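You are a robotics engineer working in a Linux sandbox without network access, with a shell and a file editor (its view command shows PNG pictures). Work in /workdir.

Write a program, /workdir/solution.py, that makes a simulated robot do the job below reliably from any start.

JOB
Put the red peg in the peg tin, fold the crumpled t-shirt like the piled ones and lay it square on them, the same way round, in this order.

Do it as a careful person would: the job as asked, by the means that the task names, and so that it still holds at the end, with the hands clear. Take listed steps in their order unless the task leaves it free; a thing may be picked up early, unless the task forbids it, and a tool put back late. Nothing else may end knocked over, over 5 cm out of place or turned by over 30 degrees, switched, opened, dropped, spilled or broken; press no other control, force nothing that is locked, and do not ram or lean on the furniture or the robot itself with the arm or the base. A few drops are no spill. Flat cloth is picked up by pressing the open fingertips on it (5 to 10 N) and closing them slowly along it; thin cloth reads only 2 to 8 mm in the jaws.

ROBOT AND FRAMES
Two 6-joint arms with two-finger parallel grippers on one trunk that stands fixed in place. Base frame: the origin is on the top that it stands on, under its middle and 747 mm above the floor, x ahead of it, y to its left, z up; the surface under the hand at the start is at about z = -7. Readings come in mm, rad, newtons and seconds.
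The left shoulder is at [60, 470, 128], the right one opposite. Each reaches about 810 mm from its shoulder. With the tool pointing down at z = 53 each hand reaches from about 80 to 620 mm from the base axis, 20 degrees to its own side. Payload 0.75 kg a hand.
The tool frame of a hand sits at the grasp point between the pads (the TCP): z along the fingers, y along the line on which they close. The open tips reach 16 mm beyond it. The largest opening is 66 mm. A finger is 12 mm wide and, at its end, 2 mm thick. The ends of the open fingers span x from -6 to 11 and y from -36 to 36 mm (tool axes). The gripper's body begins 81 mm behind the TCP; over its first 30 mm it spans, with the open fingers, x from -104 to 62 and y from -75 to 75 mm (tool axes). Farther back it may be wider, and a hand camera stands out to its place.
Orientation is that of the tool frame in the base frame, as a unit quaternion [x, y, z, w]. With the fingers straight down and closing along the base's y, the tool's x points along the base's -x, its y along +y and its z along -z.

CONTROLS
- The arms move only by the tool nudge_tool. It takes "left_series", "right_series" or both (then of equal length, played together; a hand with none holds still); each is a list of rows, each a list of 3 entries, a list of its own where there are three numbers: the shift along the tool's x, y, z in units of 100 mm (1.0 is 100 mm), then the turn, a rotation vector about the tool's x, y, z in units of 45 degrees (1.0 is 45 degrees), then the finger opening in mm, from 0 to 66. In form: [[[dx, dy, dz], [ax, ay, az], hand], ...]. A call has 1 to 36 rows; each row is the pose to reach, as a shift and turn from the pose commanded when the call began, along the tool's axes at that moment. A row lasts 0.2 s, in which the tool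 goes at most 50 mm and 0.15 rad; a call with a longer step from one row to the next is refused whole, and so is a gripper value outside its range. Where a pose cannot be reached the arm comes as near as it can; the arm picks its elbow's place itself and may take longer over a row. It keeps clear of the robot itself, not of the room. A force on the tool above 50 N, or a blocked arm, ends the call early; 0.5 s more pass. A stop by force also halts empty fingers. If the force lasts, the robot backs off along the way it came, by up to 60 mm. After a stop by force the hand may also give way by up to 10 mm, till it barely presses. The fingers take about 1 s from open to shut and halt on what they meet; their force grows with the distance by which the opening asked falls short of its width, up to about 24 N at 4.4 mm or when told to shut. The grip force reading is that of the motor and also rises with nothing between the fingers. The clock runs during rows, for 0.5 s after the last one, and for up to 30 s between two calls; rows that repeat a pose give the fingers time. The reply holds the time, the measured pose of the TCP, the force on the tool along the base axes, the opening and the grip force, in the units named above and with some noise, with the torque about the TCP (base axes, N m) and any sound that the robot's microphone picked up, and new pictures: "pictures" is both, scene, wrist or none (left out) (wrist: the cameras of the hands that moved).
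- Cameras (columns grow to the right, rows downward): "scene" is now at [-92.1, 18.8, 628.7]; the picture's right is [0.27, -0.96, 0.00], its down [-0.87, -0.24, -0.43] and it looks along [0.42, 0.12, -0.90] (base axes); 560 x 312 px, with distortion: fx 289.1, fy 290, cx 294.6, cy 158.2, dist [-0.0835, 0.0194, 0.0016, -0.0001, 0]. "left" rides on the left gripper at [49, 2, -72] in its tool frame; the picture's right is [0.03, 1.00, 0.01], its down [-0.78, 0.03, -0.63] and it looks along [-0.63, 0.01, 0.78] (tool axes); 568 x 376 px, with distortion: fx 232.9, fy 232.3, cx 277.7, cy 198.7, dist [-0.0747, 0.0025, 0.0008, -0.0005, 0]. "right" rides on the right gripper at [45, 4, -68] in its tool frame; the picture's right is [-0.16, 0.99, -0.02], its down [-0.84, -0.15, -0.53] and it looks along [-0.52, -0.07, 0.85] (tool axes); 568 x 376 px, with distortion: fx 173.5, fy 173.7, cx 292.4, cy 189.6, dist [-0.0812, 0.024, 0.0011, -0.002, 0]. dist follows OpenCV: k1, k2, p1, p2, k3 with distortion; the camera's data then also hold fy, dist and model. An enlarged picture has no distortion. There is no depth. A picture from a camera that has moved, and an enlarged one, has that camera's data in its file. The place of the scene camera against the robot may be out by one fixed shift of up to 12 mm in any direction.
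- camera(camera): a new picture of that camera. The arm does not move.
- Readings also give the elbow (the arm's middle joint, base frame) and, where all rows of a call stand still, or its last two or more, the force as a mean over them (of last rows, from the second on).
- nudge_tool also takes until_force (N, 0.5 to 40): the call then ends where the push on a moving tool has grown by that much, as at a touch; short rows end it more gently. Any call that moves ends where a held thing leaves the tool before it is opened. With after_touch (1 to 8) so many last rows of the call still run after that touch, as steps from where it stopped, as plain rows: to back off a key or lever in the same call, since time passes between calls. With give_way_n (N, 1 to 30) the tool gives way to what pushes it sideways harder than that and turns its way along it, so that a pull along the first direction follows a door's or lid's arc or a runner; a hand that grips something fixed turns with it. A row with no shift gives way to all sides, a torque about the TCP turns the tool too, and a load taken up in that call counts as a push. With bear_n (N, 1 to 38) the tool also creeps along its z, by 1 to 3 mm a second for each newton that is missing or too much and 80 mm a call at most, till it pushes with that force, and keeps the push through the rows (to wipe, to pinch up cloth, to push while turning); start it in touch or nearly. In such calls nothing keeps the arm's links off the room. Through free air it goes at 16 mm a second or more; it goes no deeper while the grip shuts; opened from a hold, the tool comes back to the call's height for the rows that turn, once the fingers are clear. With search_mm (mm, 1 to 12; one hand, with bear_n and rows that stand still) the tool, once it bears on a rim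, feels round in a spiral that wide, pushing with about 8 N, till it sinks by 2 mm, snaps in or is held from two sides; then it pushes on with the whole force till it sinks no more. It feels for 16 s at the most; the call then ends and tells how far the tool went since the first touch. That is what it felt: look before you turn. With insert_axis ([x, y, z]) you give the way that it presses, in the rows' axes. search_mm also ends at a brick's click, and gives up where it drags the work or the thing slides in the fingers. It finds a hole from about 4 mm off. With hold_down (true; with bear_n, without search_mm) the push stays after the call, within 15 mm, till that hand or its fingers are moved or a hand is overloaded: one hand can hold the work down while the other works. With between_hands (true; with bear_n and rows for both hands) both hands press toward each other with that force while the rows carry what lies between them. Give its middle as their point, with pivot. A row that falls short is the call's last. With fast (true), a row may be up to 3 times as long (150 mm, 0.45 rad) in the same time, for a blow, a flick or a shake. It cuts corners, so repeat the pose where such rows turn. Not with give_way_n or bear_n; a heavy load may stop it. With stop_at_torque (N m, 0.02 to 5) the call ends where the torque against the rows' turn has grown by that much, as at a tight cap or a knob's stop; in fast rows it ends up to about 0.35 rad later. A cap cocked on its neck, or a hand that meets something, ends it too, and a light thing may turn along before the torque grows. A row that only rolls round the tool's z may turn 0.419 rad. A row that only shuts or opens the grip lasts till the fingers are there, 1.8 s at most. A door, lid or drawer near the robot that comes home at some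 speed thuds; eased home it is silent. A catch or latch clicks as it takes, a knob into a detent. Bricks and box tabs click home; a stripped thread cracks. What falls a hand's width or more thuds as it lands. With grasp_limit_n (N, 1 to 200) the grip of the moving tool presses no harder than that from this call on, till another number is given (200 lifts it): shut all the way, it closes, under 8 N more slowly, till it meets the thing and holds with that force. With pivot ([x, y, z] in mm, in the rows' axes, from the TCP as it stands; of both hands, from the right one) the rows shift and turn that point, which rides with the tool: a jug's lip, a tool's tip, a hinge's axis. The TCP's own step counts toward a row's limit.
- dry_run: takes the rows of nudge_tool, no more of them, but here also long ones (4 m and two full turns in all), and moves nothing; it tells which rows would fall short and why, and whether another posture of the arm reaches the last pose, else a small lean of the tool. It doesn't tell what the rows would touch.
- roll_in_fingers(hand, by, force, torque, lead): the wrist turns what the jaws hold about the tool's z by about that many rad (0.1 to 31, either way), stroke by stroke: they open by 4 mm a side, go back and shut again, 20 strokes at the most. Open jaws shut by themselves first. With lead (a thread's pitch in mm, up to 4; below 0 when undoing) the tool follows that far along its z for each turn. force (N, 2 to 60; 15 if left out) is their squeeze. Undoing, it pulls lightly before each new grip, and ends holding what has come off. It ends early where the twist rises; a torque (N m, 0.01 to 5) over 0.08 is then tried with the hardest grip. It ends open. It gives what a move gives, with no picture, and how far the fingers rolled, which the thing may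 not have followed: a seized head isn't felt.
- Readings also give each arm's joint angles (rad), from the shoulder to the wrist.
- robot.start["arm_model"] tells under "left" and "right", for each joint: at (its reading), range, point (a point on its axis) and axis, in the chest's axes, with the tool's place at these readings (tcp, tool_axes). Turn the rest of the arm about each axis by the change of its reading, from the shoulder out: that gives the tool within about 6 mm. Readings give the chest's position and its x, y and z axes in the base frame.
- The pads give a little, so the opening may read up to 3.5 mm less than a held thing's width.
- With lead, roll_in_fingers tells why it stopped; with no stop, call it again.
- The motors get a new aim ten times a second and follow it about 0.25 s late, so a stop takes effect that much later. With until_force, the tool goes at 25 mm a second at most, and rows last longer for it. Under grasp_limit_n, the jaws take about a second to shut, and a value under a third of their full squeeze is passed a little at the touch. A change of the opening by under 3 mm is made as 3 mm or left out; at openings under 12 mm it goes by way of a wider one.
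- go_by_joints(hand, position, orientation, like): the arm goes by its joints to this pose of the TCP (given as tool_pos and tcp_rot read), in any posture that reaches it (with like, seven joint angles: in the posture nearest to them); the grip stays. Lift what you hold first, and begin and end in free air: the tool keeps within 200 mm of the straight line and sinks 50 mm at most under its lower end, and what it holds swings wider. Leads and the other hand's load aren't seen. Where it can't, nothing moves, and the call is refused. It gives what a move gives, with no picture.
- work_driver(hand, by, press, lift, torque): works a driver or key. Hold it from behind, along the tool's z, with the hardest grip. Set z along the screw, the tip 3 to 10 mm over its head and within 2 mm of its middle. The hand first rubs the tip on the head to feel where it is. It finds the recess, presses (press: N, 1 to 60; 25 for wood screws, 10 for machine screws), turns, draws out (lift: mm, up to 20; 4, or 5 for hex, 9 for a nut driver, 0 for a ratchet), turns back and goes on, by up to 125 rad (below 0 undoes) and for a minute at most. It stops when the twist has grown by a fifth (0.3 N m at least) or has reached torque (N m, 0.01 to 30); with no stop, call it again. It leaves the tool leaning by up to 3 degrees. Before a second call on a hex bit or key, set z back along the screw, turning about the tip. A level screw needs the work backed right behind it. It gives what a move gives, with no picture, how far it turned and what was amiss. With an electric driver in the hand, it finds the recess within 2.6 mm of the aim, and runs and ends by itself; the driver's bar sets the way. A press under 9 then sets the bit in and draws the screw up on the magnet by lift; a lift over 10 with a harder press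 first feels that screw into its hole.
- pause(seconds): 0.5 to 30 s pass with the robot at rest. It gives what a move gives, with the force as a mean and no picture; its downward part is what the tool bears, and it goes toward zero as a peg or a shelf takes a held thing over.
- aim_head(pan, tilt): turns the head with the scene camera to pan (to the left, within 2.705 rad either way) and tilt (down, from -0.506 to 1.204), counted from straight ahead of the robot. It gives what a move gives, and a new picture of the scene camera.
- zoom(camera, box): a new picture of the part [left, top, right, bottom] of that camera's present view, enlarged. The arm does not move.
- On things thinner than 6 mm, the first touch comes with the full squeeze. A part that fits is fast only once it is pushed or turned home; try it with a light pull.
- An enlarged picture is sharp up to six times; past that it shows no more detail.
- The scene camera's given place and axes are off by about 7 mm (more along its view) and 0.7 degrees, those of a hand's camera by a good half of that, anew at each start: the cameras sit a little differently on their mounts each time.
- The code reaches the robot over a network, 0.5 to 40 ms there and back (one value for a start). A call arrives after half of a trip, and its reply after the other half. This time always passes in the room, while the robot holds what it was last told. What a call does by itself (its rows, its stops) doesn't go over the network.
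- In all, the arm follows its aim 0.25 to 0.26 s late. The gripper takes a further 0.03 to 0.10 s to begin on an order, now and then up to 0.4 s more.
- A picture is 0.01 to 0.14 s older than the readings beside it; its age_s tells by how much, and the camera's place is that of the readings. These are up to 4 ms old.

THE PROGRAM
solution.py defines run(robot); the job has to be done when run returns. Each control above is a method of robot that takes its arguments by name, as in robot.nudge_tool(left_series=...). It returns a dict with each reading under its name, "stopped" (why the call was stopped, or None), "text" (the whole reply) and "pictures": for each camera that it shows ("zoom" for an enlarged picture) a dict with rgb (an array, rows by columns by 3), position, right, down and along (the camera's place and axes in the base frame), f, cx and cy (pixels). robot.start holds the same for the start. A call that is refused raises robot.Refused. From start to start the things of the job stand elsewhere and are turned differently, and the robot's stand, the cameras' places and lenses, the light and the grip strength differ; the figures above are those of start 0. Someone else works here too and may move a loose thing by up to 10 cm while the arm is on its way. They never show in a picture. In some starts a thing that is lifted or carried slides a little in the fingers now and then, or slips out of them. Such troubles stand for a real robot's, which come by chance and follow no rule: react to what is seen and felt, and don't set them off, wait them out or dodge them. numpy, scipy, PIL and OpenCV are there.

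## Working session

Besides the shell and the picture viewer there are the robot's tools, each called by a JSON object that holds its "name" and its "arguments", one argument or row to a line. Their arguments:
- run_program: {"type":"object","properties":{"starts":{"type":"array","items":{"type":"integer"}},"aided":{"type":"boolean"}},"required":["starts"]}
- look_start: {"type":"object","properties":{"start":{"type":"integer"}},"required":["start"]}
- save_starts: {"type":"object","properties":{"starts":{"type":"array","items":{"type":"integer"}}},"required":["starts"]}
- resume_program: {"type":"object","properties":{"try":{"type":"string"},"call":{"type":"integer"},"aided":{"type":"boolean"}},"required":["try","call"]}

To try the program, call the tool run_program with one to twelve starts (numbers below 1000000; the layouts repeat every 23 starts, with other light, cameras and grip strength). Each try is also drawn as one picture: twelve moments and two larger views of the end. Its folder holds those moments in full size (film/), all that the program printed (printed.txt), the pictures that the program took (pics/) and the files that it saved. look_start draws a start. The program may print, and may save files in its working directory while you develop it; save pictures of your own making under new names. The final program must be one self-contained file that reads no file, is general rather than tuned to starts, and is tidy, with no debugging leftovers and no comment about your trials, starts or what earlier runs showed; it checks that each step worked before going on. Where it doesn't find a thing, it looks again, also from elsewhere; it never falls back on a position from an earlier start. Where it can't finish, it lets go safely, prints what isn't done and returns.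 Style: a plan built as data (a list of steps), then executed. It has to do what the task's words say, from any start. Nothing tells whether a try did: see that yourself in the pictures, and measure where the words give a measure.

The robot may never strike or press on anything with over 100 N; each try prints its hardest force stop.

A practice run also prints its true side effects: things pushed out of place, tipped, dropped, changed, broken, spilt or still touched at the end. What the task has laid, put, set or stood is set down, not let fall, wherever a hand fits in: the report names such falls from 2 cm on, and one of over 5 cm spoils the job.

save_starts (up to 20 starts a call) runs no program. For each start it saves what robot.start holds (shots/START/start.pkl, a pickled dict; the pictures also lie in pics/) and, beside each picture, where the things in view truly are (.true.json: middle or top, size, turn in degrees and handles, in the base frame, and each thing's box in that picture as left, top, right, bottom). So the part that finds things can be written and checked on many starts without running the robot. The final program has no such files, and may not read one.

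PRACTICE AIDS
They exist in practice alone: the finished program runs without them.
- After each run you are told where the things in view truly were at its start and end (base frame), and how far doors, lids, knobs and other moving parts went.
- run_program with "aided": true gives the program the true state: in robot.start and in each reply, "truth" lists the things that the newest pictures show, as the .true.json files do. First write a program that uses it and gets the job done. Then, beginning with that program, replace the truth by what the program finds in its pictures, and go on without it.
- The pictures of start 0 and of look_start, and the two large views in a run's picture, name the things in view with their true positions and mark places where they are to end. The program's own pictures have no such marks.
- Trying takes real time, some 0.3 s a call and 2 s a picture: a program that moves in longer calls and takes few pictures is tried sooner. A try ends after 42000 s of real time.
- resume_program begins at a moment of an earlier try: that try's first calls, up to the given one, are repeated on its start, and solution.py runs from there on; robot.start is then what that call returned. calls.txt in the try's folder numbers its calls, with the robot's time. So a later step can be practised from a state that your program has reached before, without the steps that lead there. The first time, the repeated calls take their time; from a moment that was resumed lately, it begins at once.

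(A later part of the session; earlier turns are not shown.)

{"name": "run_program", "arguments": {
  "starts": [0],
  "aided": true
}}

```text
start 0: the program ran to its end; ended at 13 s after 10 calls; force stops 0; side effects: none; picture: runs/004_start0/film.png
truly, at the start (base frame, mm): red peg middle [97.0, -36.0, 1.0], turned 22.0 degrees; peg tin top [259.0, -184.0, -3.0], turned -94.0 degrees; green t-shirt middle [123.0, 217.0, 18.0], its own corners (two of the hem, then the upper outer ends) [[137.0, 205.0, -6.0], [124.0, 270.0, -6.0], [116.0, 312.0, -2.0], [160.0, 126.0, -6.0]], the middle of its top edge [161.0, 325.0, -6.0], 24% lying open; blue peg middle [279.0, -161.0, 5.0], turned -94.0 degrees; peg tin middle [259.0, -184.0, 10.0], turned -94.0 degrees; washing basket middle [462.0, 547.0, 30.0], turned 11.0 degrees; folded green t-shirt middle [36.0, -235.0, 24.0], turned -93.0 degrees; folded green t-shirt middle [47.0, -231.0, 3.0], turned -95.0 degrees
truly, at the end (base frame, mm): red peg middle [97.0, -36.0, 1.0], turned 22.0 degrees; peg tin top [259.0, -184.0, -3.0], turned -94.0 degrees; green t-shirt middle [123.0, 217.0, 18.0], its own corners (two of the hem, then the upper outer ends) [[137.0, 205.0, -6.0], [124.0, 270.0, -6.0], [116.0, 312.0, -2.0], [160.0, 126.0, -6.0]], the middle of its top edge [161.0, 325.0, -6.0], 24% lying open; blue peg middle [279.0, -161.0, 5.0], turned -94.0 degrees; peg tin middle [259.0, -184.0, 10.0], turned -94.0 degrees; folded green t-shirt middle [36.0, -235.0, 24.0], turned -93.0 degrees; folded green t-shirt middle [47.0, -231.0, 3.0], turned -95.0 degrees; washing basket middle [462.0, 547.0, 30.0], turned 11.0 degrees
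 74.0], 'yaw': 11.0, 'tilt': 0, 'foot_top_z': [-7.0, 66.0]}]
{'stopped': None, 'text': 'left hand would fall short: row 1, 2 (row 1: the arm is stretched; short by 61.0 mm and 0.0 rad; no clear posture reaches the last pose from here)', 'left hand would fall short': 'row 1, 2 (row 1: the arm is stretched; short by 61.0 mm and 0.0 rad; no clear posture reaches the last pose from here)', 'truth': [{'name': 'red peg', 'centre': [97.0, -36.0, 1.0], 'size': [68.0, 18.0, 16.0], 'yaw': 22.0, 'tilt': 0, 'foot_top_z': [-7.0, 9.0]}, {'name': 'peg tin', 'top': [259.0, -184.0, -3.0], 'size': [125.0, 65.0], 'yaw': -94.0}, {'name': 'green t-shirt', 'centre': [123.0, 217.0, 18.0], 'corners': [[32.0, 170.0, 16.0], [185.0, 98.0, 0.0], [191.0, 309.0, 0.0], [29.0, 288.0, -2.0]], 'top_z': 66.0, 'own_corners': [[137.0, 205.0, -6.0], [124.0, 270.0, -6.0], [116.0, 312.0, -2.0], [160.0, 126.0, -6.0]], 'lies_open': 0.24, 'neck': [161.0, 325.0, -6.0]}, {'name': 'blue peg', 'centre': [279.0, -161.0, 5.0], 'size': [68.0, 18.0, 16.0], 'yaw': -94.0, 'tilt': 0, 'foot_top_z': [-3.0, 13.0]}, {'name': 'peg tin', 'centre': [259.0, -184.0, 10.0], 'size': [137.0, 76.0, 34.0], 'yaw': -94.0, 'tilt': 0, 'foot_top_z': [-7.0, 27.0]}, {'name': 'folded green t-shirt', 'centre': [36.0, -235.0, 24.0], 'size': [189.0, 229.0, 21.0], 'yaw': -93.0, 'tilt': 0, 'foot_top_z': [14.0, 34.0]}, {'name': 'folded green t-shirt', 'centre': [47.0, -231.0, 3.0], 'size': [189.0, 229.0, 21.0], 'yaw': -95.0, 'tilt': 0, 'foot_top_z': [-10.0, 15.0]}, {'name': 'washing basket', 'centre': [462.0, 547.0, 30.0], 'size': [310.0, 258.0, 74.0], 'yaw': 11.0, 'tilt': 0, 'foot_top_z': [-7.0, 66.0]}], 'pictures': {}}
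t: 13.3
left_tool_pos: [289.7, 234.7, 220.4]
left_tcp_rot: [0.002, 1.0, 0.008, -0.009]
left_contact_force: [6.3, -6.1, 1.8]
left_mean force: [7.45, -5.71, 3.31]
left_ft_torque: [0.08, 0.03, -0.11]
left_opening: 66.0
left_finger_force: 0.1
left_joint angles: [0.796, -0.086, 0.0, 1.696, 0.003, 1.553, 0.791]
left_elbow: [84.0, 446.0, 431.8]
right_tool_pos: [331.7, -115.2, 259.0]
right_tcp_rot: [-0.005, 1.0, -0.008, -0.008]
right_contact_force: [3.1, 3.9, 3.5]
right_mean force: [2.54, 3.53, 2.94]
right_ft_torque: [-0.03, 0.11, -0.02]
right_opening: 66.0
right_finger_force: 0.1
right_joint angles: [0.916, 0.353, 0.0, 0.984, 0.003, 1.827, 0.908]
right_elbow: [157.1, -344.1, 388.9]
chest position: [0.0, -0.2, 127.9]
chest axes: [[1.0, 0.0, 0.0], [0.0, 1.0, 0.0], [0.0, 0.0, 1.0]]
head pan, tilt: [0.002, 1.152] 6.38992714881897
```

```bash
cd /workdir; ls -R runs/004_start0; cat runs/004_start0/calls.txt; grep -v "^left_\|^right_\|^chest" runs/004_start0/printed.txt | cut -c1-400
```

```text
runs/004_start0:
calls.txt
film
film.png
pics
printed.txt
solution.py

runs/004_start0/film:
00_0s.png
01_0s.png
02_1s.png
03_1s.png
04_1s.png
05_8s.png
06_8s.png
07_13s.png
08_13s.png
09_13s.png
10_13s.png
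11_13s.png

runs/004_start0/pics:
000_left.json
000_left.png
000_right.json
000_right.png
000_scene.json
000_scene.png
001_scene.json
001_scene.png
002_zoom.json
002_zoom.png
003_zoom.json
003_zoom.png
004_zoom.json
004_zoom.png
005_zoom.json
005_zoom.png
006_zoom.json
006_zoom.png
007_zoom.json
007_zoom.png
1 1.2 s aim_head
2 1.2 s zoom
3 1.2 s zoom
4 1.2 s zoom
5 1.2 s zoom
6 1.3 s zoom
7 1.3 s zoom
8 7.8 s nudge_tool
9 7.8 s dry_run
10 13.3 s pause
/workdir/runs/004_start0 2
[{'name': 'red peg', 'centre': [97.0, -36.0, 1.0], 'size': [68.0, 18.0, 16.0], 'yaw': 22.0, 'tilt': 0, 'foot_top_z': [-7.0, 9.0]}, {'name': 'peg tin', 'top': [259.0, -184.0, -3.0], 'size': [125.0, 65.0], 'yaw': -94.0}, {'name': 'green t-shirt', 'centre': [123.0, 217.0, 18.0], 'corners': [[32.0, 170.0, 16.0], [185.0, 98.0, 0.0], [191.0, 309.0, 0.0], [29.0, 288.0, -2.0]], 'top_z': 66.0, 'own_corners
t: 1.2
head pan, tilt: [0.002, 1.152] 0.9911370277404785
2.69 times; it has an f, cx and cy of its own 1.296203374862671
{'position': array([-9.230e+01,  1.000e-01,  6.266e+02]), 'right': array([ 0.0011, -1.    ,  0.    ]), 'down': array([-0.9135, -0.001 , -0.4068]), 'along': array([ 4.068e-01,  5.000e-04, -9.135e-01]), 'f': 776.4, 'cx': 552.5, 'cy': 92.7, 'age_s': 0.034, 'rgb': (312, 560, 3)}
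2.19 times; it has an f, cx and cy of its own 1.5490269660949707
{'position': array([-9.230e+01,  1.000e-01,  6.266e+02]), 'right': array([ 0.0011, -1.    ,  0.    ]), 'down': array([-0.9135, -0.001 , -0.4068]), 'along': array([ 4.068e-01,  5.000e-04, -9.135e-01]), 'f': 634.4, 'cx': 15.8, 'cy': 13.4, 'age_s': 0.034, 'rgb': (312, 560, 3)}
4.57 times; it has an f, cx and cy of its own 1.8344814777374268
{'position': array([-9.230e+01,  1.000e-01,  6.266e+02]), 'right': array([ 0.0011, -1.    ,  0.    ]), 'down': array([-0.9135, -0.001 , -0.4068]), 'along': array([ 4.068e-01,  4.000e-04, -9.135e-01]), 'f': 1321.3, 'cx': 279.5, 'cy': -216.5, 'age_s': 0.044, 'rgb': (312, 560, 3)}
4.55 times; it has an f, cx and cy of its own 2.089805841445923
{'position': array([-9.230e+01,  1.000e-01,  6.266e+02]), 'right': array([ 0.0011, -1.    ,  0.    ]), 'down': array([-0.9135, -0.001 , -0.4068]), 'along': array([ 4.068e-01,  4.000e-04, -9.135e-01]), 'f': 1314.4, 'cx': -70.5, 'cy': 289.0, 'age_s': 0.031, 'rgb': (312, 560, 3)}
{'position': array([-9.230e+01,  1.000e-01,  6.266e+02]), 'right': array([ 0.0011, -1.    ,  0.    ]), 'down': array([-0.9135, -0.001 , -0.4068]), 'along': array([ 4.068e-01,  4.000e-04, -9.135e-01]), 'f': 674.7, 'cx': 513.2, 'cy': 101.2, 'age_s': 0.041, 'rgb': (312, 560, 3)}
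{'position': array([-9.230e+01,  1.000e-01,  6.266e+02]), 'right': array([ 0.0011, -1.    ,  0.    ]), 'down': array([-0.9135, -0.001 , -0.4068]), 'along': array([ 4.068e-01,  4.000e-04, -9.135e-01]), 'f': 265.2, 'cx': 295.4, 'cy': 159.1, 'age_s': 0.041, 'rgb': (312, 560, 3)}
[{'name': 'red peg', 'centre': [97.0, -36.0, 1.0], 'size': [68.0, 18.0, 16.0], 'yaw': 22.0, 'tilt': 0, 'foot_top_z': [-7.0, 9.0]}, {'name': 'peg tin', 'top': [259.0, -184.0, -3.0], 'size': [125.0, 65.0], 'yaw': -94.0}, {'name': 'green t-shirt', 'centre': [123.0, 217.0, 18.0], 'corners': [[32.0, 170.0, 16.0], [185.0, 98.0, 0.0], [191.0, 309.0, 0.0], [29.0, 288.0, -2.0]], 'top_z': 66.0, 'own_corners
t: 7.8
left joints allow a turn about the tool's z of: [3.84, -2.269]
head pan, tilt: [0.002, 1.152] 3.5289628505706787
dict_keys(['stopped', 'text', 't', 'left_tool_pos', 'left_tcp_rot', 'left_contact_force', 'left_ft_torque', 'left_opening', 'left_finger_force', 'left_joint angles', 'left_elbow', 'right_tool_pos', 'right_tcp_rot', 'right_contact_force', 'right_ft_torque', 'right_opening', 'right_finger_force', 'right_joint angles', 'right_elbow', "left joints allow a turn about the tool's z of", 'chest position',
{'stopped': None, 'text': 'left hand would fall short: row 1, 2 (row 1: the arm is stretched; short by 61.0 mm and 0.0 rad; no clear posture reaches the last pose from here)', 'left hand would fall short': 'row 1, 2 (row 1: the arm is stretched; short by 61.0 mm and 0.0 rad; no clear posture reaches the last pose from here)', 'truth': [{'name': 'red peg', 'centre': [97.0, -36.0, 1.0], 'size': [68.
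t: 13.3
head pan, tilt: [0.002, 1.152] 6.38992714881897
```

View /workdir/runs/004_start0/film.png

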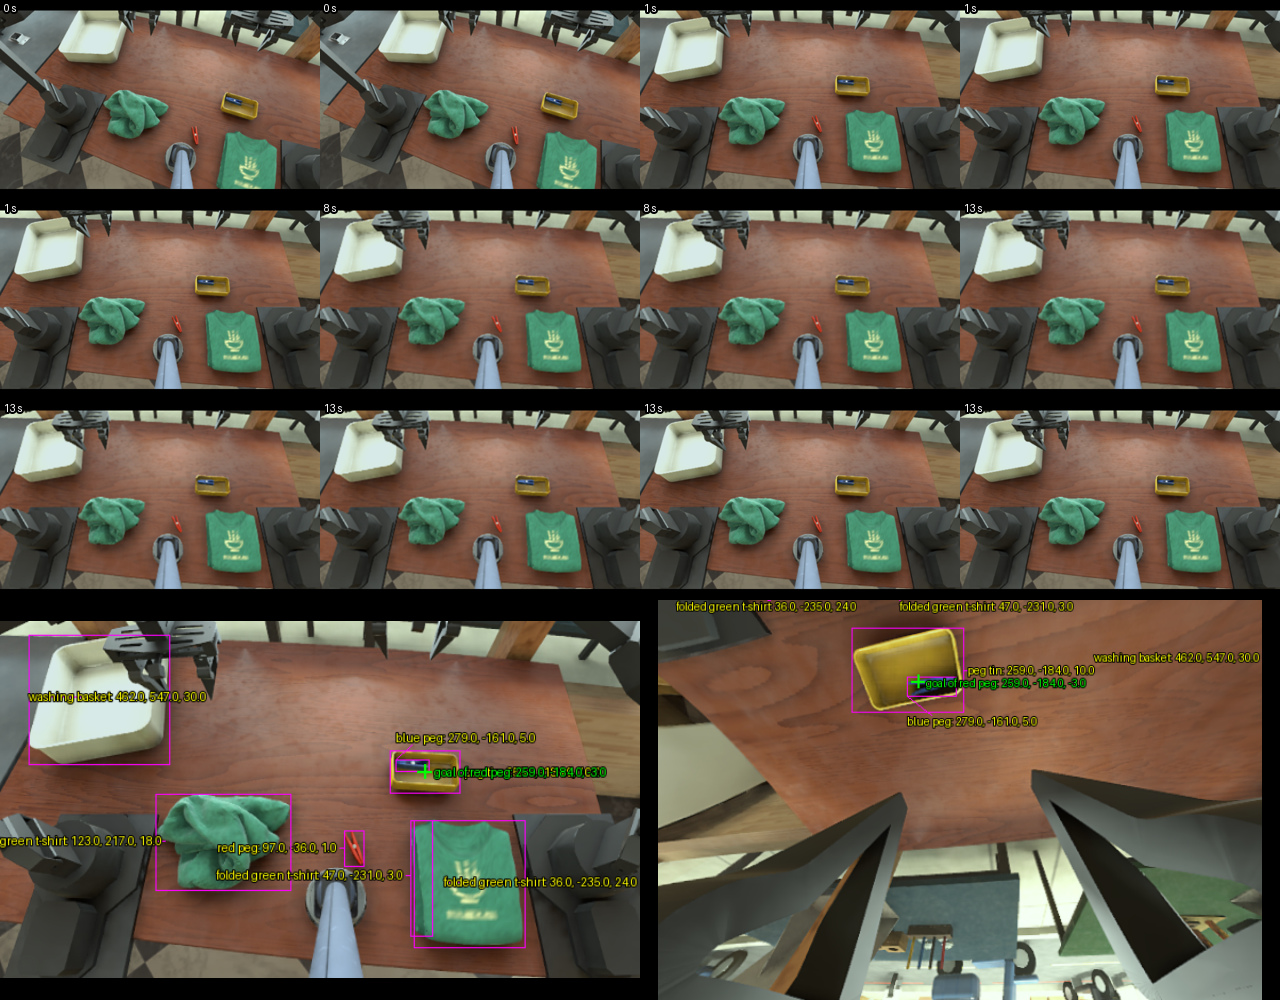

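```bash
cd /workdir; cat > mont.py <<'E'
import sys,cv2,numpy as np,glob,os
def mont(files,out,cols=3,scale=1.0):
    ims=[]
    for f in files:
        im=cv2.imread(f) if isinstance(f,str) else f
        if scale!=1: im=cv2.resize(im,None,fx=scale,fy=scale,interpolation=cv2.INTER_CUBIC if scale>1 else cv2.INTER_AREA)
        if isinstance(f,str): cv2.putText(im,os.path.basename(f)[:-4],(3,13),0,0.45,(0,255,255),1)
        ims.append(im)
    h=max(i.shape[0] for i in ims);w=max(i.shape[1] for i in ims)
    cols=min(cols,len(ims))
    rows=(len(ims)+cols-1)//cols
    M=np.zeros((rows*h,cols*w,3),np.uint8)
    for k,i in enumerate(ims): M[k//cols*h:k//cols*h+i.shape[0],k%cols*w:k%cols*w+i.shape[1]]=i
    cv2.imwrite(out,M)
if __name__=='__main__':
    mont(sys.argv[3:],'/workdir/tmp/v.png',int(sys.argv[1]),float(sys.argv[2]))
E
python3 mont.py 2 1.4 runs/004_start0/pics/00[2-5]_zoom.png
```

```text
(no output)
```

View /workdir/tmp/v.png

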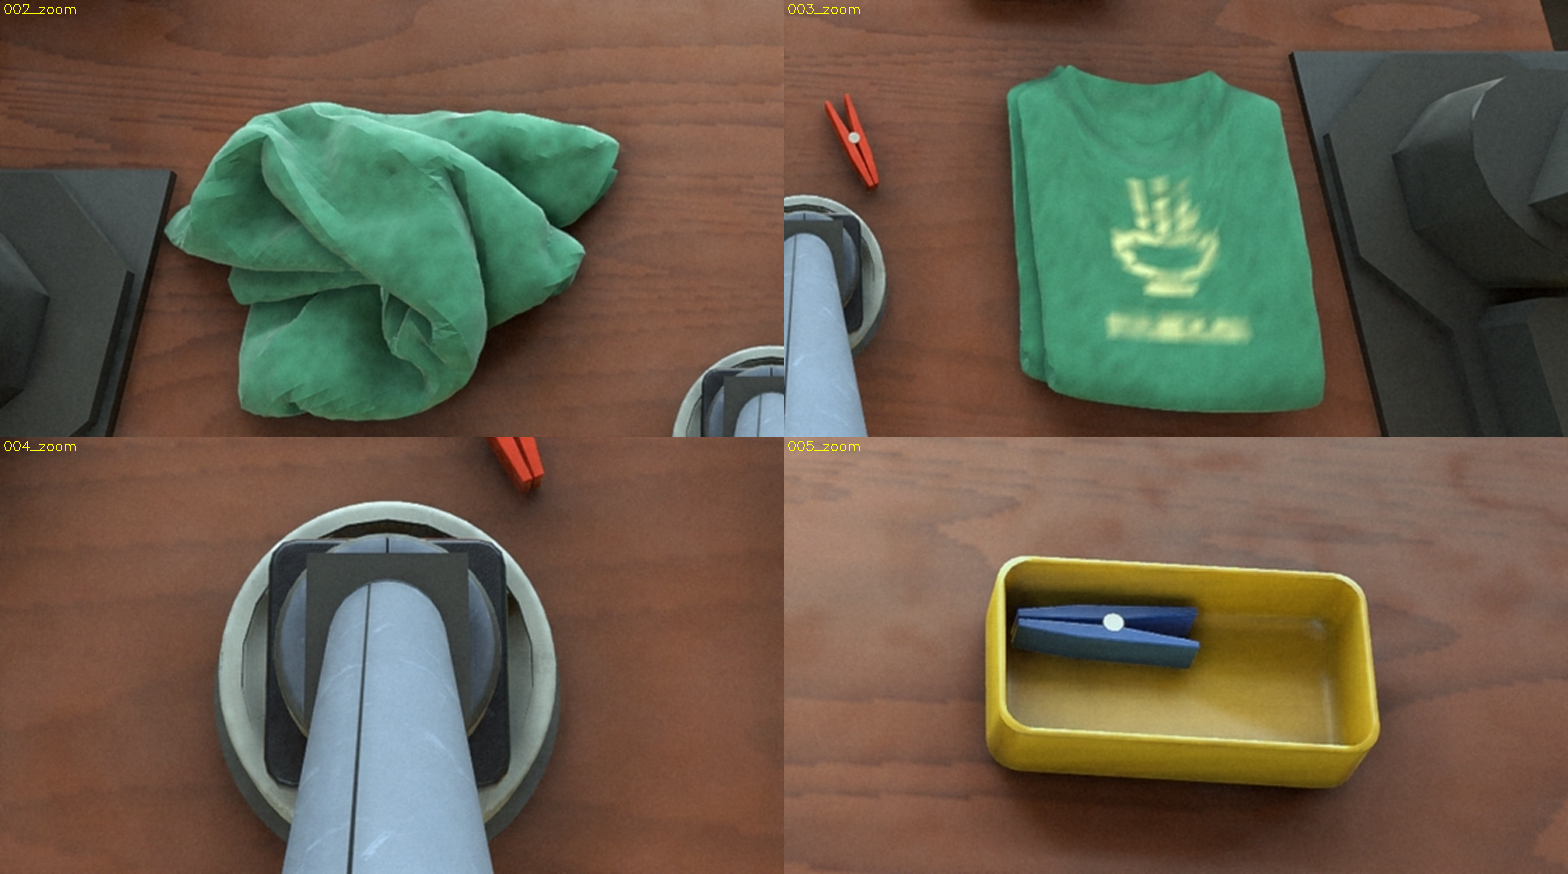

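```bash
cd /workdir; mkdir -p dev; cat > dev/lib0.py <<'E'
import numpy as np, cv2, pickle, time, os, json
from scipy.spatial.transform import Rotation as Rot, Slerp
np.set_printoptions(precision=1,suppress=True,linewidth=200)
HANDS=('left','right')
DOWN=Rot.from_quat([0,1,0,0])
SH={'left':np.array([60,470,128.]),'right':np.array([60,-470,128.])}
def V(*a): return np.array(a,float)
def unit(v): v=np.asarray(v,float); return v/np.linalg.norm(v)
def pointing(yaw=0,lean=0,toward=0):
    """degrees; fingers down, turned by yaw about z, then tips leaned toward azimuth"""
    t=np.radians(toward)
    return Rot.from_rotvec(np.radians(lean)*V(np.sin(t),-np.cos(t),0))*Rot.from_euler('z',yaw,degrees=True)*DOWN
def azim(h,p): return np.degrees(np.arctan2(p[1]-SH[h][1],p[0]-SH[h][0]))
def project(p,P):
    d=np.asarray(P,float)-p['position']
    z=d@p['along'];x=d@p['right']/z;y=d@p['down']/z
    if 'dist' in p:
        k1,k2,p1,p2,k3=p['dist'];r=x*x+y*y;g=1+k1*r+k2*r*r
        x,y=x*g+2*p1*x*y+p2*(r+2*x*x),y*g+p1*(r+2*y*y)+2*p2*x*y
    return np.stack([p['cx']+p['f']*x,p['cy']+p.get('fy',p['f'])*y],-1)
class Bot:
    def __init__(s,robot,state=None):
        s.r=robot;s.last=robot.start;s.t0=time.time();s.n=0;s.log=[]
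        if 'left_tool_pos' not in s.last: s.call('pause',seconds=0.5)
        s.cmd={};s.open={}
        for h in HANDS:
            s.sync(h); s.open[h]=s.last[h+'_opening'] if s.last[h+'_finger_force']<5 else 0
            s.open[h]=min(66,max(0,s.open[h]))
    def pos(s,h): return V(*s.last[h+'_tool_pos'])
    def rot(s,h): return Rot.from_quat(s.last[h+'_tcp_rot'])
    def sync(s,h): s.cmd[h]=(s.pos(h),s.rot(h))
    def call(s,name,**k):
        r=getattr(s.r,name)(**k);s.n+=1
        if 'left_tool_pos' in r: s.last=r
        s.reply=r
        return r
    def shirt(s):
        for t in s.reply.get('truth',[]):
            if t['name']=='green t-shirt': return t
    def say(s,msg=''):
        r=s.last
        print(f"#{s.n} t={r['t']} real={time.time()-s.t0:.0f} {msg} stop={r['stopped']}")
        for h in HANDS: print('    ',h,s.pos(h),'err',s.pos(h)-s.cmd[h][0],np.degrees((s.rot(h)*s.cmd[h][1].inv()).as_rotvec()),'F',r[h+'_contact_force'],'open',r[h+'_opening'],r[h+'_finger_force'])
        t=s.shirt()
        if t: print('     shirt',np.array(t['own_corners']).astype(int).tolist(),t['neck'],t['lies_open'],t['top_z'])
    def move(s,speed=200,hold=0,turn=0.14,**k):
        """left/right: list of (pos,rot,opening); same number of waypoints"""
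        ways={h:k.pop(h) for h in HANDS if h in k}
        ways={h:(w if isinstance(w,list) else [w]) for h,w in ways.items()}
        cur={h:(*s.cmd[h],s.open[h]) for h in ways};path={h:[] for h in ways}
        for i in range(len(next(iter(ways.values())))):
            nx={}
            for h in ways:
                w=tuple(ways[h][i])+(None,None)
                nx[h]=tuple(cur[h][j] if w[j] is None else (V(*w[j]) if j==0 else w[j]) for j in range(3))
            sp=speed[i] if isinstance(speed,list) else speed
            n=max(1,*[int(np.ceil(max(np.linalg.norm(nx[h][0]-cur[h][0])/(sp*.2),(nx[h][1]*cur[h][1].inv()).magnitude()/turn)-1e-6)) for h in ways])
            for h in ways:
                rv=(nx[h][1]*cur[h][1].inv()).as_rotvec()
                for j in range(1,n+1):
                    f=j/n;path[h].append((cur[h][0]*(1-f)+nx[h][0]*f,Rot.from_rotvec(rv*f)*cur[h][1],cur[h][2]*(1-f)+nx[h][2]*f))
            cur=nx
        for h in ways: path[h]+= [path[h][-1]]*hold
        return s.play(path,**k)
    def play(s,path,**k):
        N=len(next(iter(path.values())))
        for a in range(0,N,36):
            args={}
            for h in path:
                p0,r0=s.cmd[h]
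                args[h+'_series']=[[(r0.inv().apply(p-p0)/100).tolist(),((r0.inv()*r).as_rotvec()/(np.pi/4)).tolist(),float(np.clip(o,0,66))] for p,r,o in path[h][a:a+36]]
            r=s.call('nudge_tool',**args,**k)
            for h in path:
                e=path[h][a:a+36][-1];s.cmd[h]=e[:2];s.open[h]=e[2]
                if r['stopped'] or 'bear_n' in k: s.cmd[h]=(s.pos(h),e[1] if (s.rot(h)*e[1].inv()).magnitude()<.06 else s.rot(h))
            ex=[l for l in r['text'].split('\n') if not l.startswith(('left_','right_','chest','head','t:','left joints','right joints'))]
            if ex: print('   >>',ex)
            if r['stopped']: break
        return r
    def pinch(s,h,p,rot,opening=40,force=7,above=40):
        p=V(*p)
        s.move(**{h:(p+V(0,0,16+above),rot,opening)})
        s.move(**{h:(p+V(0,0,16+3),rot,opening)},speed=80);s.say('near')
        c=s.cmd[h]
        s.play({h:[(*c,opening)]*6+[(*c,o) for o in np.linspace(opening,0,9)[1:]]+[(*c,0)]*2},bear_n=force);s.say('pinched')
    def pic(s,box=None,cam='scene'):
        if box is None: return s.call('camera',camera=cam)['pictures'][cam]
        return s.call('zoom',camera=cam,box=box)['pictures']['zoom']
E
cat > dev/e1.py <<'E'
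def run(robot):
    b=Bot(robot)
    b.call('aim_head',pan=0.1,tilt=1.05)
    b.move(left=((175,120,150),pointing(-70),50),right=((300,-350,250),pointing(30)));b.say('above')
    b.pic();b.pic(cam='left')
    b.pinch('left',(172,120,0),pointing(-70),45)
    b.pic();b.pic(cam='left')
    b.move(left=((200,120,150),));b.say('lift');b.pic()
    b.move(left=((300,120,350),pointing(-60,45,-60)));b.say('lift');b.pic()
    b.move(left=((400,100,560),pointing(-50,80,-50)));b.say('lift');b.pic()
    b.call('aim_head',pan=0.2,tilt=0.55);b.say()
    b.call('pause',seconds=2);b.say()
    b.pic([180,0,400,160]);b.pic([180,140,400,300])
E
cat dev/lib0.py dev/e1.py > solution.py
```

```text
(no output)
```

{"name": "run_program", "arguments": {
  "starts": [0],
  "aided": true
}}

```text
start 0: the program ran to its end; ended at 26 s after 19 calls; force stops 0; side effects: ft shirt is still touched; picture: runs/005_start0/film.png
truly, at the start (base frame, mm): red peg middle [97.0, -36.0, 1.0], turned 22.0 degrees; peg tin top [259.0, -184.0, -3.0], turned -94.0 degrees; green t-shirt middle [123.0, 217.0, 18.0], its own corners (two of the hem, then the upper outer ends) [[137.0, 205.0, -6.0], [124.0, 270.0, -6.0], [116.0, 312.0, -2.0], [160.0, 126.0, -6.0]], the middle of its top edge [161.0, 325.0, -6.0], 24% lying open; blue peg middle [279.0, -161.0, 5.0], turned -94.0 degrees; peg tin middle [259.0, -184.0, 10.0], turned -94.0 degrees; washing basket middle [462.0, 547.0, 30.0], turned 11.0 degrees; folded green t-shirt middle [36.0, -235.0, 24.0], turned -93.0 degrees; folded green t-shirt middle [47.0, -231.0, 3.0], turned -95.0 degrees
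truly, at the end (base frame, mm): red peg middle [97.0, -36.0, 1.0], turned 22.0 degrees; peg tin top [259.0, -184.0, -3.0], turned -94.0 degrees; green t-shirt middle [392.0, 113.0, 318.0], its own corners (two of the hem, then the upper outer ends) [[468.0, 89.0, 268.0], [343.0, 72.0, 106.0], [354.0, 155.0, 110.0], [404.0, 100.0, 535.0]], the middle of its top edge [444.0, 128.0, 330.0], 11% lying open; peg tin middle [259.0, -184.0, 10.0], turned -94.0 degrees; blue peg middle [279.0, -161.0, 5.0], turned -94.0 degrees; folded green t-shirt middle [36.0, -235.0, 24.0], turned -93.0 degrees; folded green t-shirt middle [47.0, -231.0, 3.0], turned -95.0 degrees
6], [116, 312, -2], [160, 126, -6]] [161.0, 325.0, -6.0] 0.24 66.0
#6 t=7.1 real=12 near stop=None
     left [176.9 119.2  22.4] err [ 4.9 -0.8  3.4] [-0.4 -0.7 -0. ] F [0.9, -1.7, 2.9] open 43.0 0.1
     right [ 299.3 -350.1  249.2] err [-0.7 -0.1 -0.8] [0.6 0.1 0. ] F [5.4, 4.5, 3.6] open 66.0 0.0
     shirt [[137, 205, -6], [124, 270, -6], [116, 312, -2], [160, 126, -6]] [161.0, 326.0, -6.0] 0.24 66.0
#7 t=17.8 real=90 pinched stop=None
     left [172.6 115.1  11.6] err [0. 0. 0.] [-1.  -0.7 -0.3] F [-2.2, 2.2, 9.1] open 4.3 24.1
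     right [ 299.3 -350.1  249.2] err [-0.7 -0.1 -0.8] [0.6 0.1 0. ] F [4.7, 4.7, 3.1] open 66.0 0.0
     shirt [[137, 205, -6], [124, 270, -6], [116, 312, -2], [165, 129, -6]] [164.0, 321.0, -6.0] 0.23 65.0
#10 t=19.1 real=107 lift stop=None
     left [197.9 125.1 134.3] err [ -2.1   5.1 -15.7] [ 1.4 -0.  -0. ] F [-1.6, -0.9, -5.5] open 4.3 23.4
     right [ 299.3 -350.1  249.2] err [-0.7 -0.1 -0.8] [0.6 0.1 0. ] F [6.0, 4.5, 3.4] open 66.0 0.0
     shirt [[137, 205, -6], [124, 270, -6], [116, 311, -1], [189, 139, 117]] [177.0, 285.0, -4.0] 0.22 150.0
#12 t=20.9 real=124 lift stop=None
     left [297.2 125.  333.9] err [ -2.8   5.  -16.1] [ 1.6  0.7 -0. ] F [-0.6, -1.6, -4.4] open 4.3 24.3
     right [ 299.3 -350.1  249.2] err [-0.7 -0.1 -0.8] [0.6 0.1 0. ] F [4.8, 3.8, 3.1] open 66.0 0.2
     shirt [[329, 78, 54], [198, 190, -6], [168, 208, 8], [296, 124, 313]] [342.0, 176.0, 124.0] 0.16 351.0
#14 t=22.6 real=141 lift stop=None
     left [394.8 108.8 548.7] err [ -5.2   8.8 -11.3] [ 0.8  0.4 -0.4] F [-7.2, 5.8, -10.3] open 4.3 24.3
     right [ 299.3 -350.2  249.2] err [-0.7 -0.2 -0.8] [ 0.6  0.1 -0.1] F [5.7, 4.1, 3.1] open 66.0 0.0
     shirt [[466, 89, 267], [336, 70, 106], [351, 153, 109], [404, 101, 534]] [442.0, 128.0, 328.0] 0.11 577.0
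#16 t=23.9 real=157  stop=None
     left [395.  108.5 550.1] err [-5.   8.5 -9.9] [ 0.5  0.4 -0.4] F [-7.2, 5.7, -9.9] open 4.3 23.6
     right [ 299.3 -350.2  249.2] err [-0.7 -0.2 -0.8] [ 0.6  0.1 -0.1] F [5.4, 4.4, 2.8] open 66.0 0.1
     shirt [[472, 87, 270], [348, 71, 106], [361, 154, 109], [404, 100, 535]] [446.0, 127.0, 331.0] 0.11 579.0
#17 t=26.4 real=182  stop=None
     left [395.  108.5 550.1] err [-5.   8.5 -9.9] [ 0.5  0.4 -0.4] F [-7.8, 5.0, -9.9] open 4.3 23.3
     right [ 299.3 -350.2  249.2] err [-0.7 -0.2 -0.8] [ 0.6  0.1 -0.1] F [5.7, 4.6, 4.0] open 66.0 0.0
     shirt [[468, 89, 268], [343, 72, 106], [354, 155, 109], [404, 100, 535]] [444.0, 128.0, 330.0] 0.11 579.0
```

```bash
cd /workdir; python3 mont.py 3 1 runs/005_start0/pics/0{0[2-9],1?}_*.png
```

```text
(no output)
```

View /workdir/tmp/v.png

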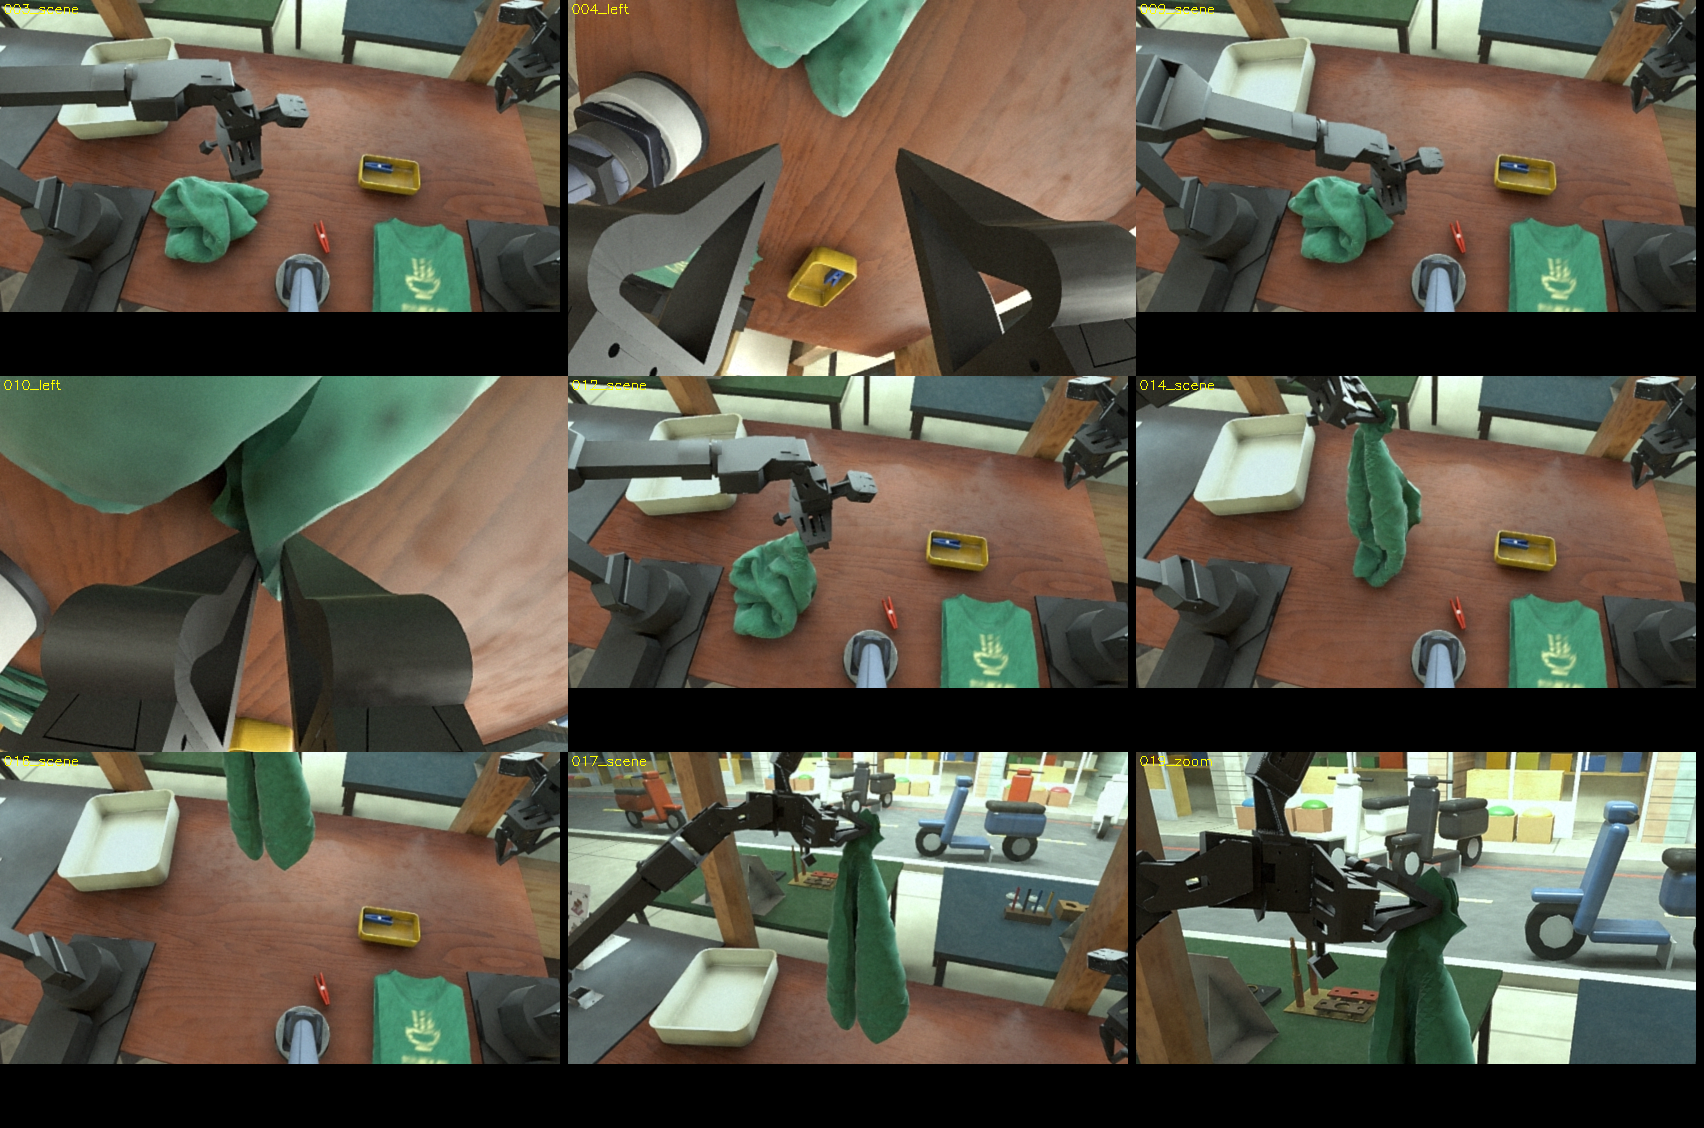

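```bash
cd /workdir; cat > dev/e2.py <<'E'
def run(robot):
    b=Bot(robot)
    b.move(left=[((400,60,420),pointing(-50,65,-50)),((330,160,250),pointing(-50,30,-50)),((260,280,120),pointing(-50,0,-50))]);b.say('laid')
    b.call('aim_head',pan=0.2,tilt=1.0);b.say()
    b.pic([130,60,430,227])
E
cat dev/lib0.py dev/e2.py > solution.py; (sleep 100; top -b -n1 | head -15 > tmp/top.txt) > /dev/null 2>&1 &
```

```text
(no output)
```

{"name": "resume_program", "arguments": {
  "try": "005_start0",
  "call": 16,
  "aided": true
}}

```text
start 0: the program ran to its end; ended at 29 s after 3 calls; force stops 0; side effects: ft shirt is still touched; picture: runs/006_start0/film.png
truly, at the start (base frame, mm): red peg middle [97.0, -36.0, 1.0], turned 22.0 degrees; peg tin top [259.0, -184.0, -3.0], turned -94.0 degrees; green t-shirt middle [123.0, 217.0, 18.0], its own corners (two of the hem, then the upper outer ends) [[137.0, 205.0, -6.0], [124.0, 270.0, -6.0], [116.0, 312.0, -2.0], [160.0, 126.0, -6.0]], the middle of its top edge [161.0, 325.0, -6.0], 24% lying open; blue peg middle [279.0, -161.0, 5.0], turned -94.0 degrees; peg tin middle [259.0, -184.0, 10.0], turned -94.0 degrees; washing basket middle [462.0, 547.0, 30.0], turned 11.0 degrees; folded green t-shirt middle [36.0, -235.0, 24.0], turned -93.0 degrees; folded green t-shirt middle [47.0, -231.0, 3.0], turned -95.0 degrees
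truly, at the end (base frame, mm): red peg middle [97.0, -36.0, 1.0], turned 22.0 degrees; peg tin top [259.0, -184.0, -3.0], turned -94.0 degrees; green t-shirt middle [320.0, 178.0, 28.0], its own corners (two of the hem, then the upper outer ends) [[398.0, 150.0, 42.0], [347.0, 28.0, -6.0], [346.0, 117.0, -6.0], [254.0, 279.0, 104.0]], the middle of its top edge [378.0, 227.0, 6.0], 29% lying open; peg tin middle [259.0, -184.0, 10.0], turned -94.0 degrees; blue peg middle [279.0, -161.0, 5.0], turned -94.0 degrees; washing basket middle [462.0, 547.0, 30.0], turned 11.0 degrees; folded green t-shirt middle [36.0, -235.0, 24.0], turned -93.0 degrees; folded green t-shirt middle [47.0, -231.0, 3.0], turned -95.0 degrees
#1 t=27.4 real=36 laid stop=None
     left [267.2 269.  122.9] err [  7.2 -11.    2.9] [-0.7 -1.   0.2] F [3.1, -6.0, 1.7] open 4.1 23.9
     right [ 299.5 -350.1  249.2] err [0. 0. 0.] [ 0.  -0.   0.1] F [5.3, 4.3, 3.4] open 66.0 0.1
     shirt [[398, 150, 42], [347, 28, -6], [346, 117, -6], [254, 278, 104]] [379.0, 227.0, 6.0] 0.28 137.0
#2 t=28.8 real=51  stop=None
     left [266.5 269.7 122.7] err [  6.5 -10.3   2.7] [-0.5 -0.9  0.2] F [2.8, -4.7, 1.6] open 4.1 24.5
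     right [ 299.4 -350.1  249.2] err [-0.1  0.   0. ] [ 0.  -0.   0.1] F [6.1, 3.9, 2.9] open 66.0 0.0
     shirt [[398, 150, 42], [347, 28, -6], [346, 117, -6], [254, 279, 104]] [378.0, 227.0, 6.0] 0.29 136.0
```

```bash
cd /workdir; cat runs/006_start0/calls.txt | tail -5; ls runs/006_start0/pics; python3 mont.py 2 1.3 $(ls runs/006_start0/pics/*.png | tail -2)
```

```text
15 22.6 s camera
16 23.9 s aim_head
17 27.4 s nudge_tool
18 28.8 s aim_head
19 28.8 s zoom
019_scene.json
019_scene.png
021_scene.json
021_scene.png
022_zoom.json
022_zoom.png
```

View /workdir/tmp/v.png

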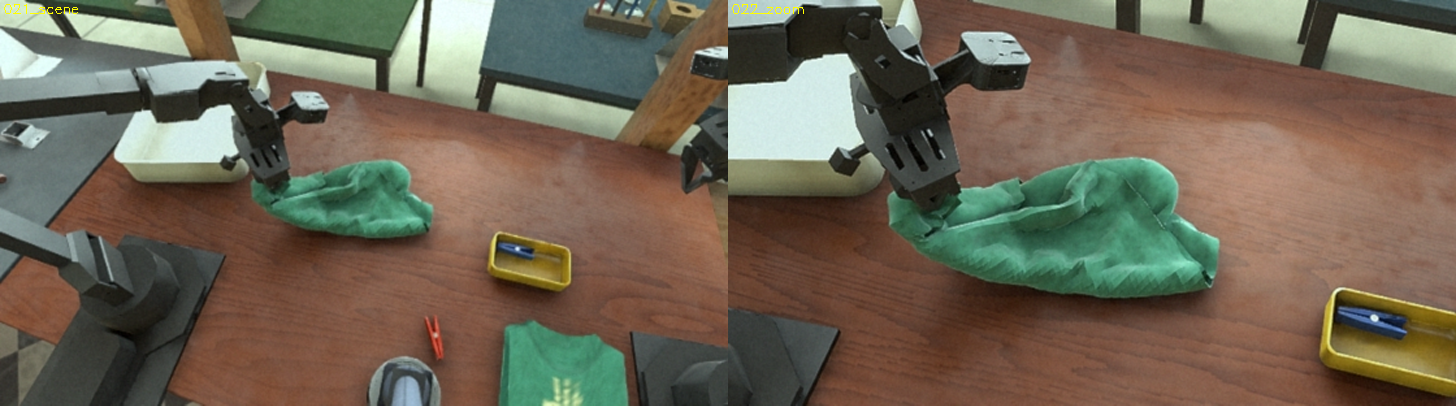

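```bash
cd /workdir; cat > dev/e3.py <<'E'
def run(robot):
    b=Bot(robot)
    b.move(left=((400,80,600),pointing(10,85,10)),right=((230,-90,170),pointing(50,80,50),66));b.say('turned')
    b.pic();b.pic(cam='right')
    b.call('pause',seconds=0.5);b.say()
    p=V(*b.shirt()['own_corners'][2])+V(0,0,5)
    R=pointing(50,80,50);z=R.apply([0,0,1])
    b.move(right=(p-70*z,R));b.say('pre');b.pic(cam='right');b.pic()
    p=V(*b.shirt()['own_corners'][2])+V(0,0,5)
    b.move(right=(p+5*z,R),speed=120);b.say('at');b.pic(cam='right')
    b.move(right=(None,None,0));b.say('shut');b.pic(cam='right')
    b.move(left=((400,190,480),pointing(-50,70,-50)),right=((400,-190,480),pointing(50,70,50)));b.say('spread');b.pic();b.pic([180,30,480,250])
E
cat dev/lib0.py dev/e3.py > solution.py
```

```text
(no output)
```

{"name": "resume_program", "arguments": {
  "try": "005_start0",
  "call": 16,
  "aided": true
}}

```text
start 0: the program ran to its end; ended at 35 s after 14 calls; force stops 0; side effects: ft shirt is still touched; picture: runs/007_start0/film.png
truly, at the start (base frame, mm): red peg middle [97.0, -36.0, 1.0], turned 22.0 degrees; peg tin top [259.0, -184.0, -3.0], turned -94.0 degrees; green t-shirt middle [123.0, 217.0, 18.0], its own corners (two of the hem, then the upper outer ends) [[137.0, 205.0, -6.0], [124.0, 270.0, -6.0], [116.0, 312.0, -2.0], [160.0, 126.0, -6.0]], the middle of its top edge [161.0, 325.0, -6.0], 24% lying open; blue peg middle [279.0, -161.0, 5.0], turned -94.0 degrees; peg tin middle [259.0, -184.0, 10.0], turned -94.0 degrees; washing basket middle [462.0, 547.0, 30.0], turned 11.0 degrees; folded green t-shirt middle [36.0, -235.0, 24.0], turned -93.0 degrees; folded green t-shirt middle [47.0, -231.0, 3.0], turned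 -95.0 degrees
truly, at the end (base frame, mm): green t-shirt middle [438.0, 208.0, 232.0], its own corners (two of the hem, then the upper outer ends) [[499.0, 153.0, 183.0], [377.0, 195.0, 20.0], [422.0, 266.0, 25.0], [444.0, 185.0, 447.0]], the middle of its top edge [491.0, 200.0, 245.0], 11% lying open
   >> ['left hand out of reach, approached as far as the arm can: row 8 (row 8: the arm is stretched; short by 8.0 mm and 0.105 rad)']
#1 t=26.1 real=27 turned stop=None
     left [401.   88.3 584.5] err [  1.    8.3 -15.5] [  0.4   1.7 -22.5] F [-0.6, 2.7, -1.3] open 4.1 23.9
     right [ 250.6 -164.4  195. ] err [ 20.6 -74.4  25. ] [-13.6  16.8  -4.9] F [0.9, 0.0, 4.0] open 66.0 0.0
     shirt [[473, 117, 299], [396, 18, 137], [345, 85, 139], [418, 84, 567]] [431.0, 131.0, 360.0] 0.11 610.0
#4 t=27.1 real=39  stop=None
     left [401.3  88.1 584.1] err [  1.3   8.1 -15.9] [  0.6   1.6 -22.1] F [-0.4, 3.8, -2.5] open 4.1 24.1
     right [ 251.  -164.1  195.2] err [ 21.  -74.1  25.2] [-13.8  16.2  -4.7] F [1.2, 0.2, 4.0] open 66.0 0.1
     shirt [[476, 116, 299], [392, 21, 137], [346, 92, 139], [419, 84, 566]] [432.0, 130.0, 360.0] 0.11 610.0
#5 t=28.4 real=53 pre stop=None
     left [401.4  88.2 584.1] err [  1.4   8.2 -15.9] [  0.5   1.6 -22.1] F [-0.2, 3.4, -1.9] open 4.1 23.6
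     right [314.2 -51.2 127.1] err [ 12.5 -90.4 -29.1] [-14.9  16.6  -4.1] F [-4.5, -4.9, 1.7] open 66.0 0.1
     shirt [[475, 117, 299], [390, 22, 137], [344, 93, 139], [419, 83, 566]] [432.0, 130.0, 360.0] 0.11 610.0
#8 t=29.8 real=66 at stop=None
     left [401.4  88.2 584.1] err [  1.4   8.2 -15.9] [  0.4   1.6 -22.1] F [-0.6, 2.9, -1.9] open 4.1 24.0
     right [358.   -1.8  85.8] err [ 10.8 -98.6 -57.3] [-15.   16.5  -4.2] F [-4.4, -5.2, 3.5] open 66.0 0.0
     shirt [[475, 117, 299], [390, 23, 136], [344, 94, 139], [419, 83, 566]] [432.0, 131.0, 360.0] 0.11 610.0
#10 t=31.3 real=78 shut stop=None
     left [401.4  88.2 584.1] err [  1.4   8.2 -15.9] [  0.4   1.6 -22.1] F [-0.5, 3.3, -1.1] open 4.1 24.7
     right [358.7  -1.   84.4] err [ 11.5 -97.8 -58.7] [-15.   16.4  -4. ] F [-4.8, -5.2, 1.5] open 0.0 18.3
     shirt [[475, 117, 299], [391, 23, 136], [344, 94, 139], [419, 83, 566]] [432.0, 131.0, 360.0] 0.11 610.0
#12 t=34.5 real=117 spread stop=None
     left [440.2 193.7 460.1] err [ 40.2   3.7 -19.9] [  0.6   2.2 -22. ] F [-9.3, 1.7, -8.1] open 4.1 24.4
     right [ 497.7 -205.7  454.9] err [ 97.7 -15.7 -25.1] [-14.6  16.8  -4.5] F [-11.2, -4.4, -12.1] open 0.0 18.4
     shirt [[499, 153, 183], [377, 195, 20], [422, 266, 25], [444, 185, 447]] [491.0, 200.0, 245.0] 0.11 490.0
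```

```bash
cd /workdir; python3 mont.py 3 0.9 $(ls runs/007_start0/pics/*.png | sed -n '2,6p;9p')
```

```text
(no output)
```

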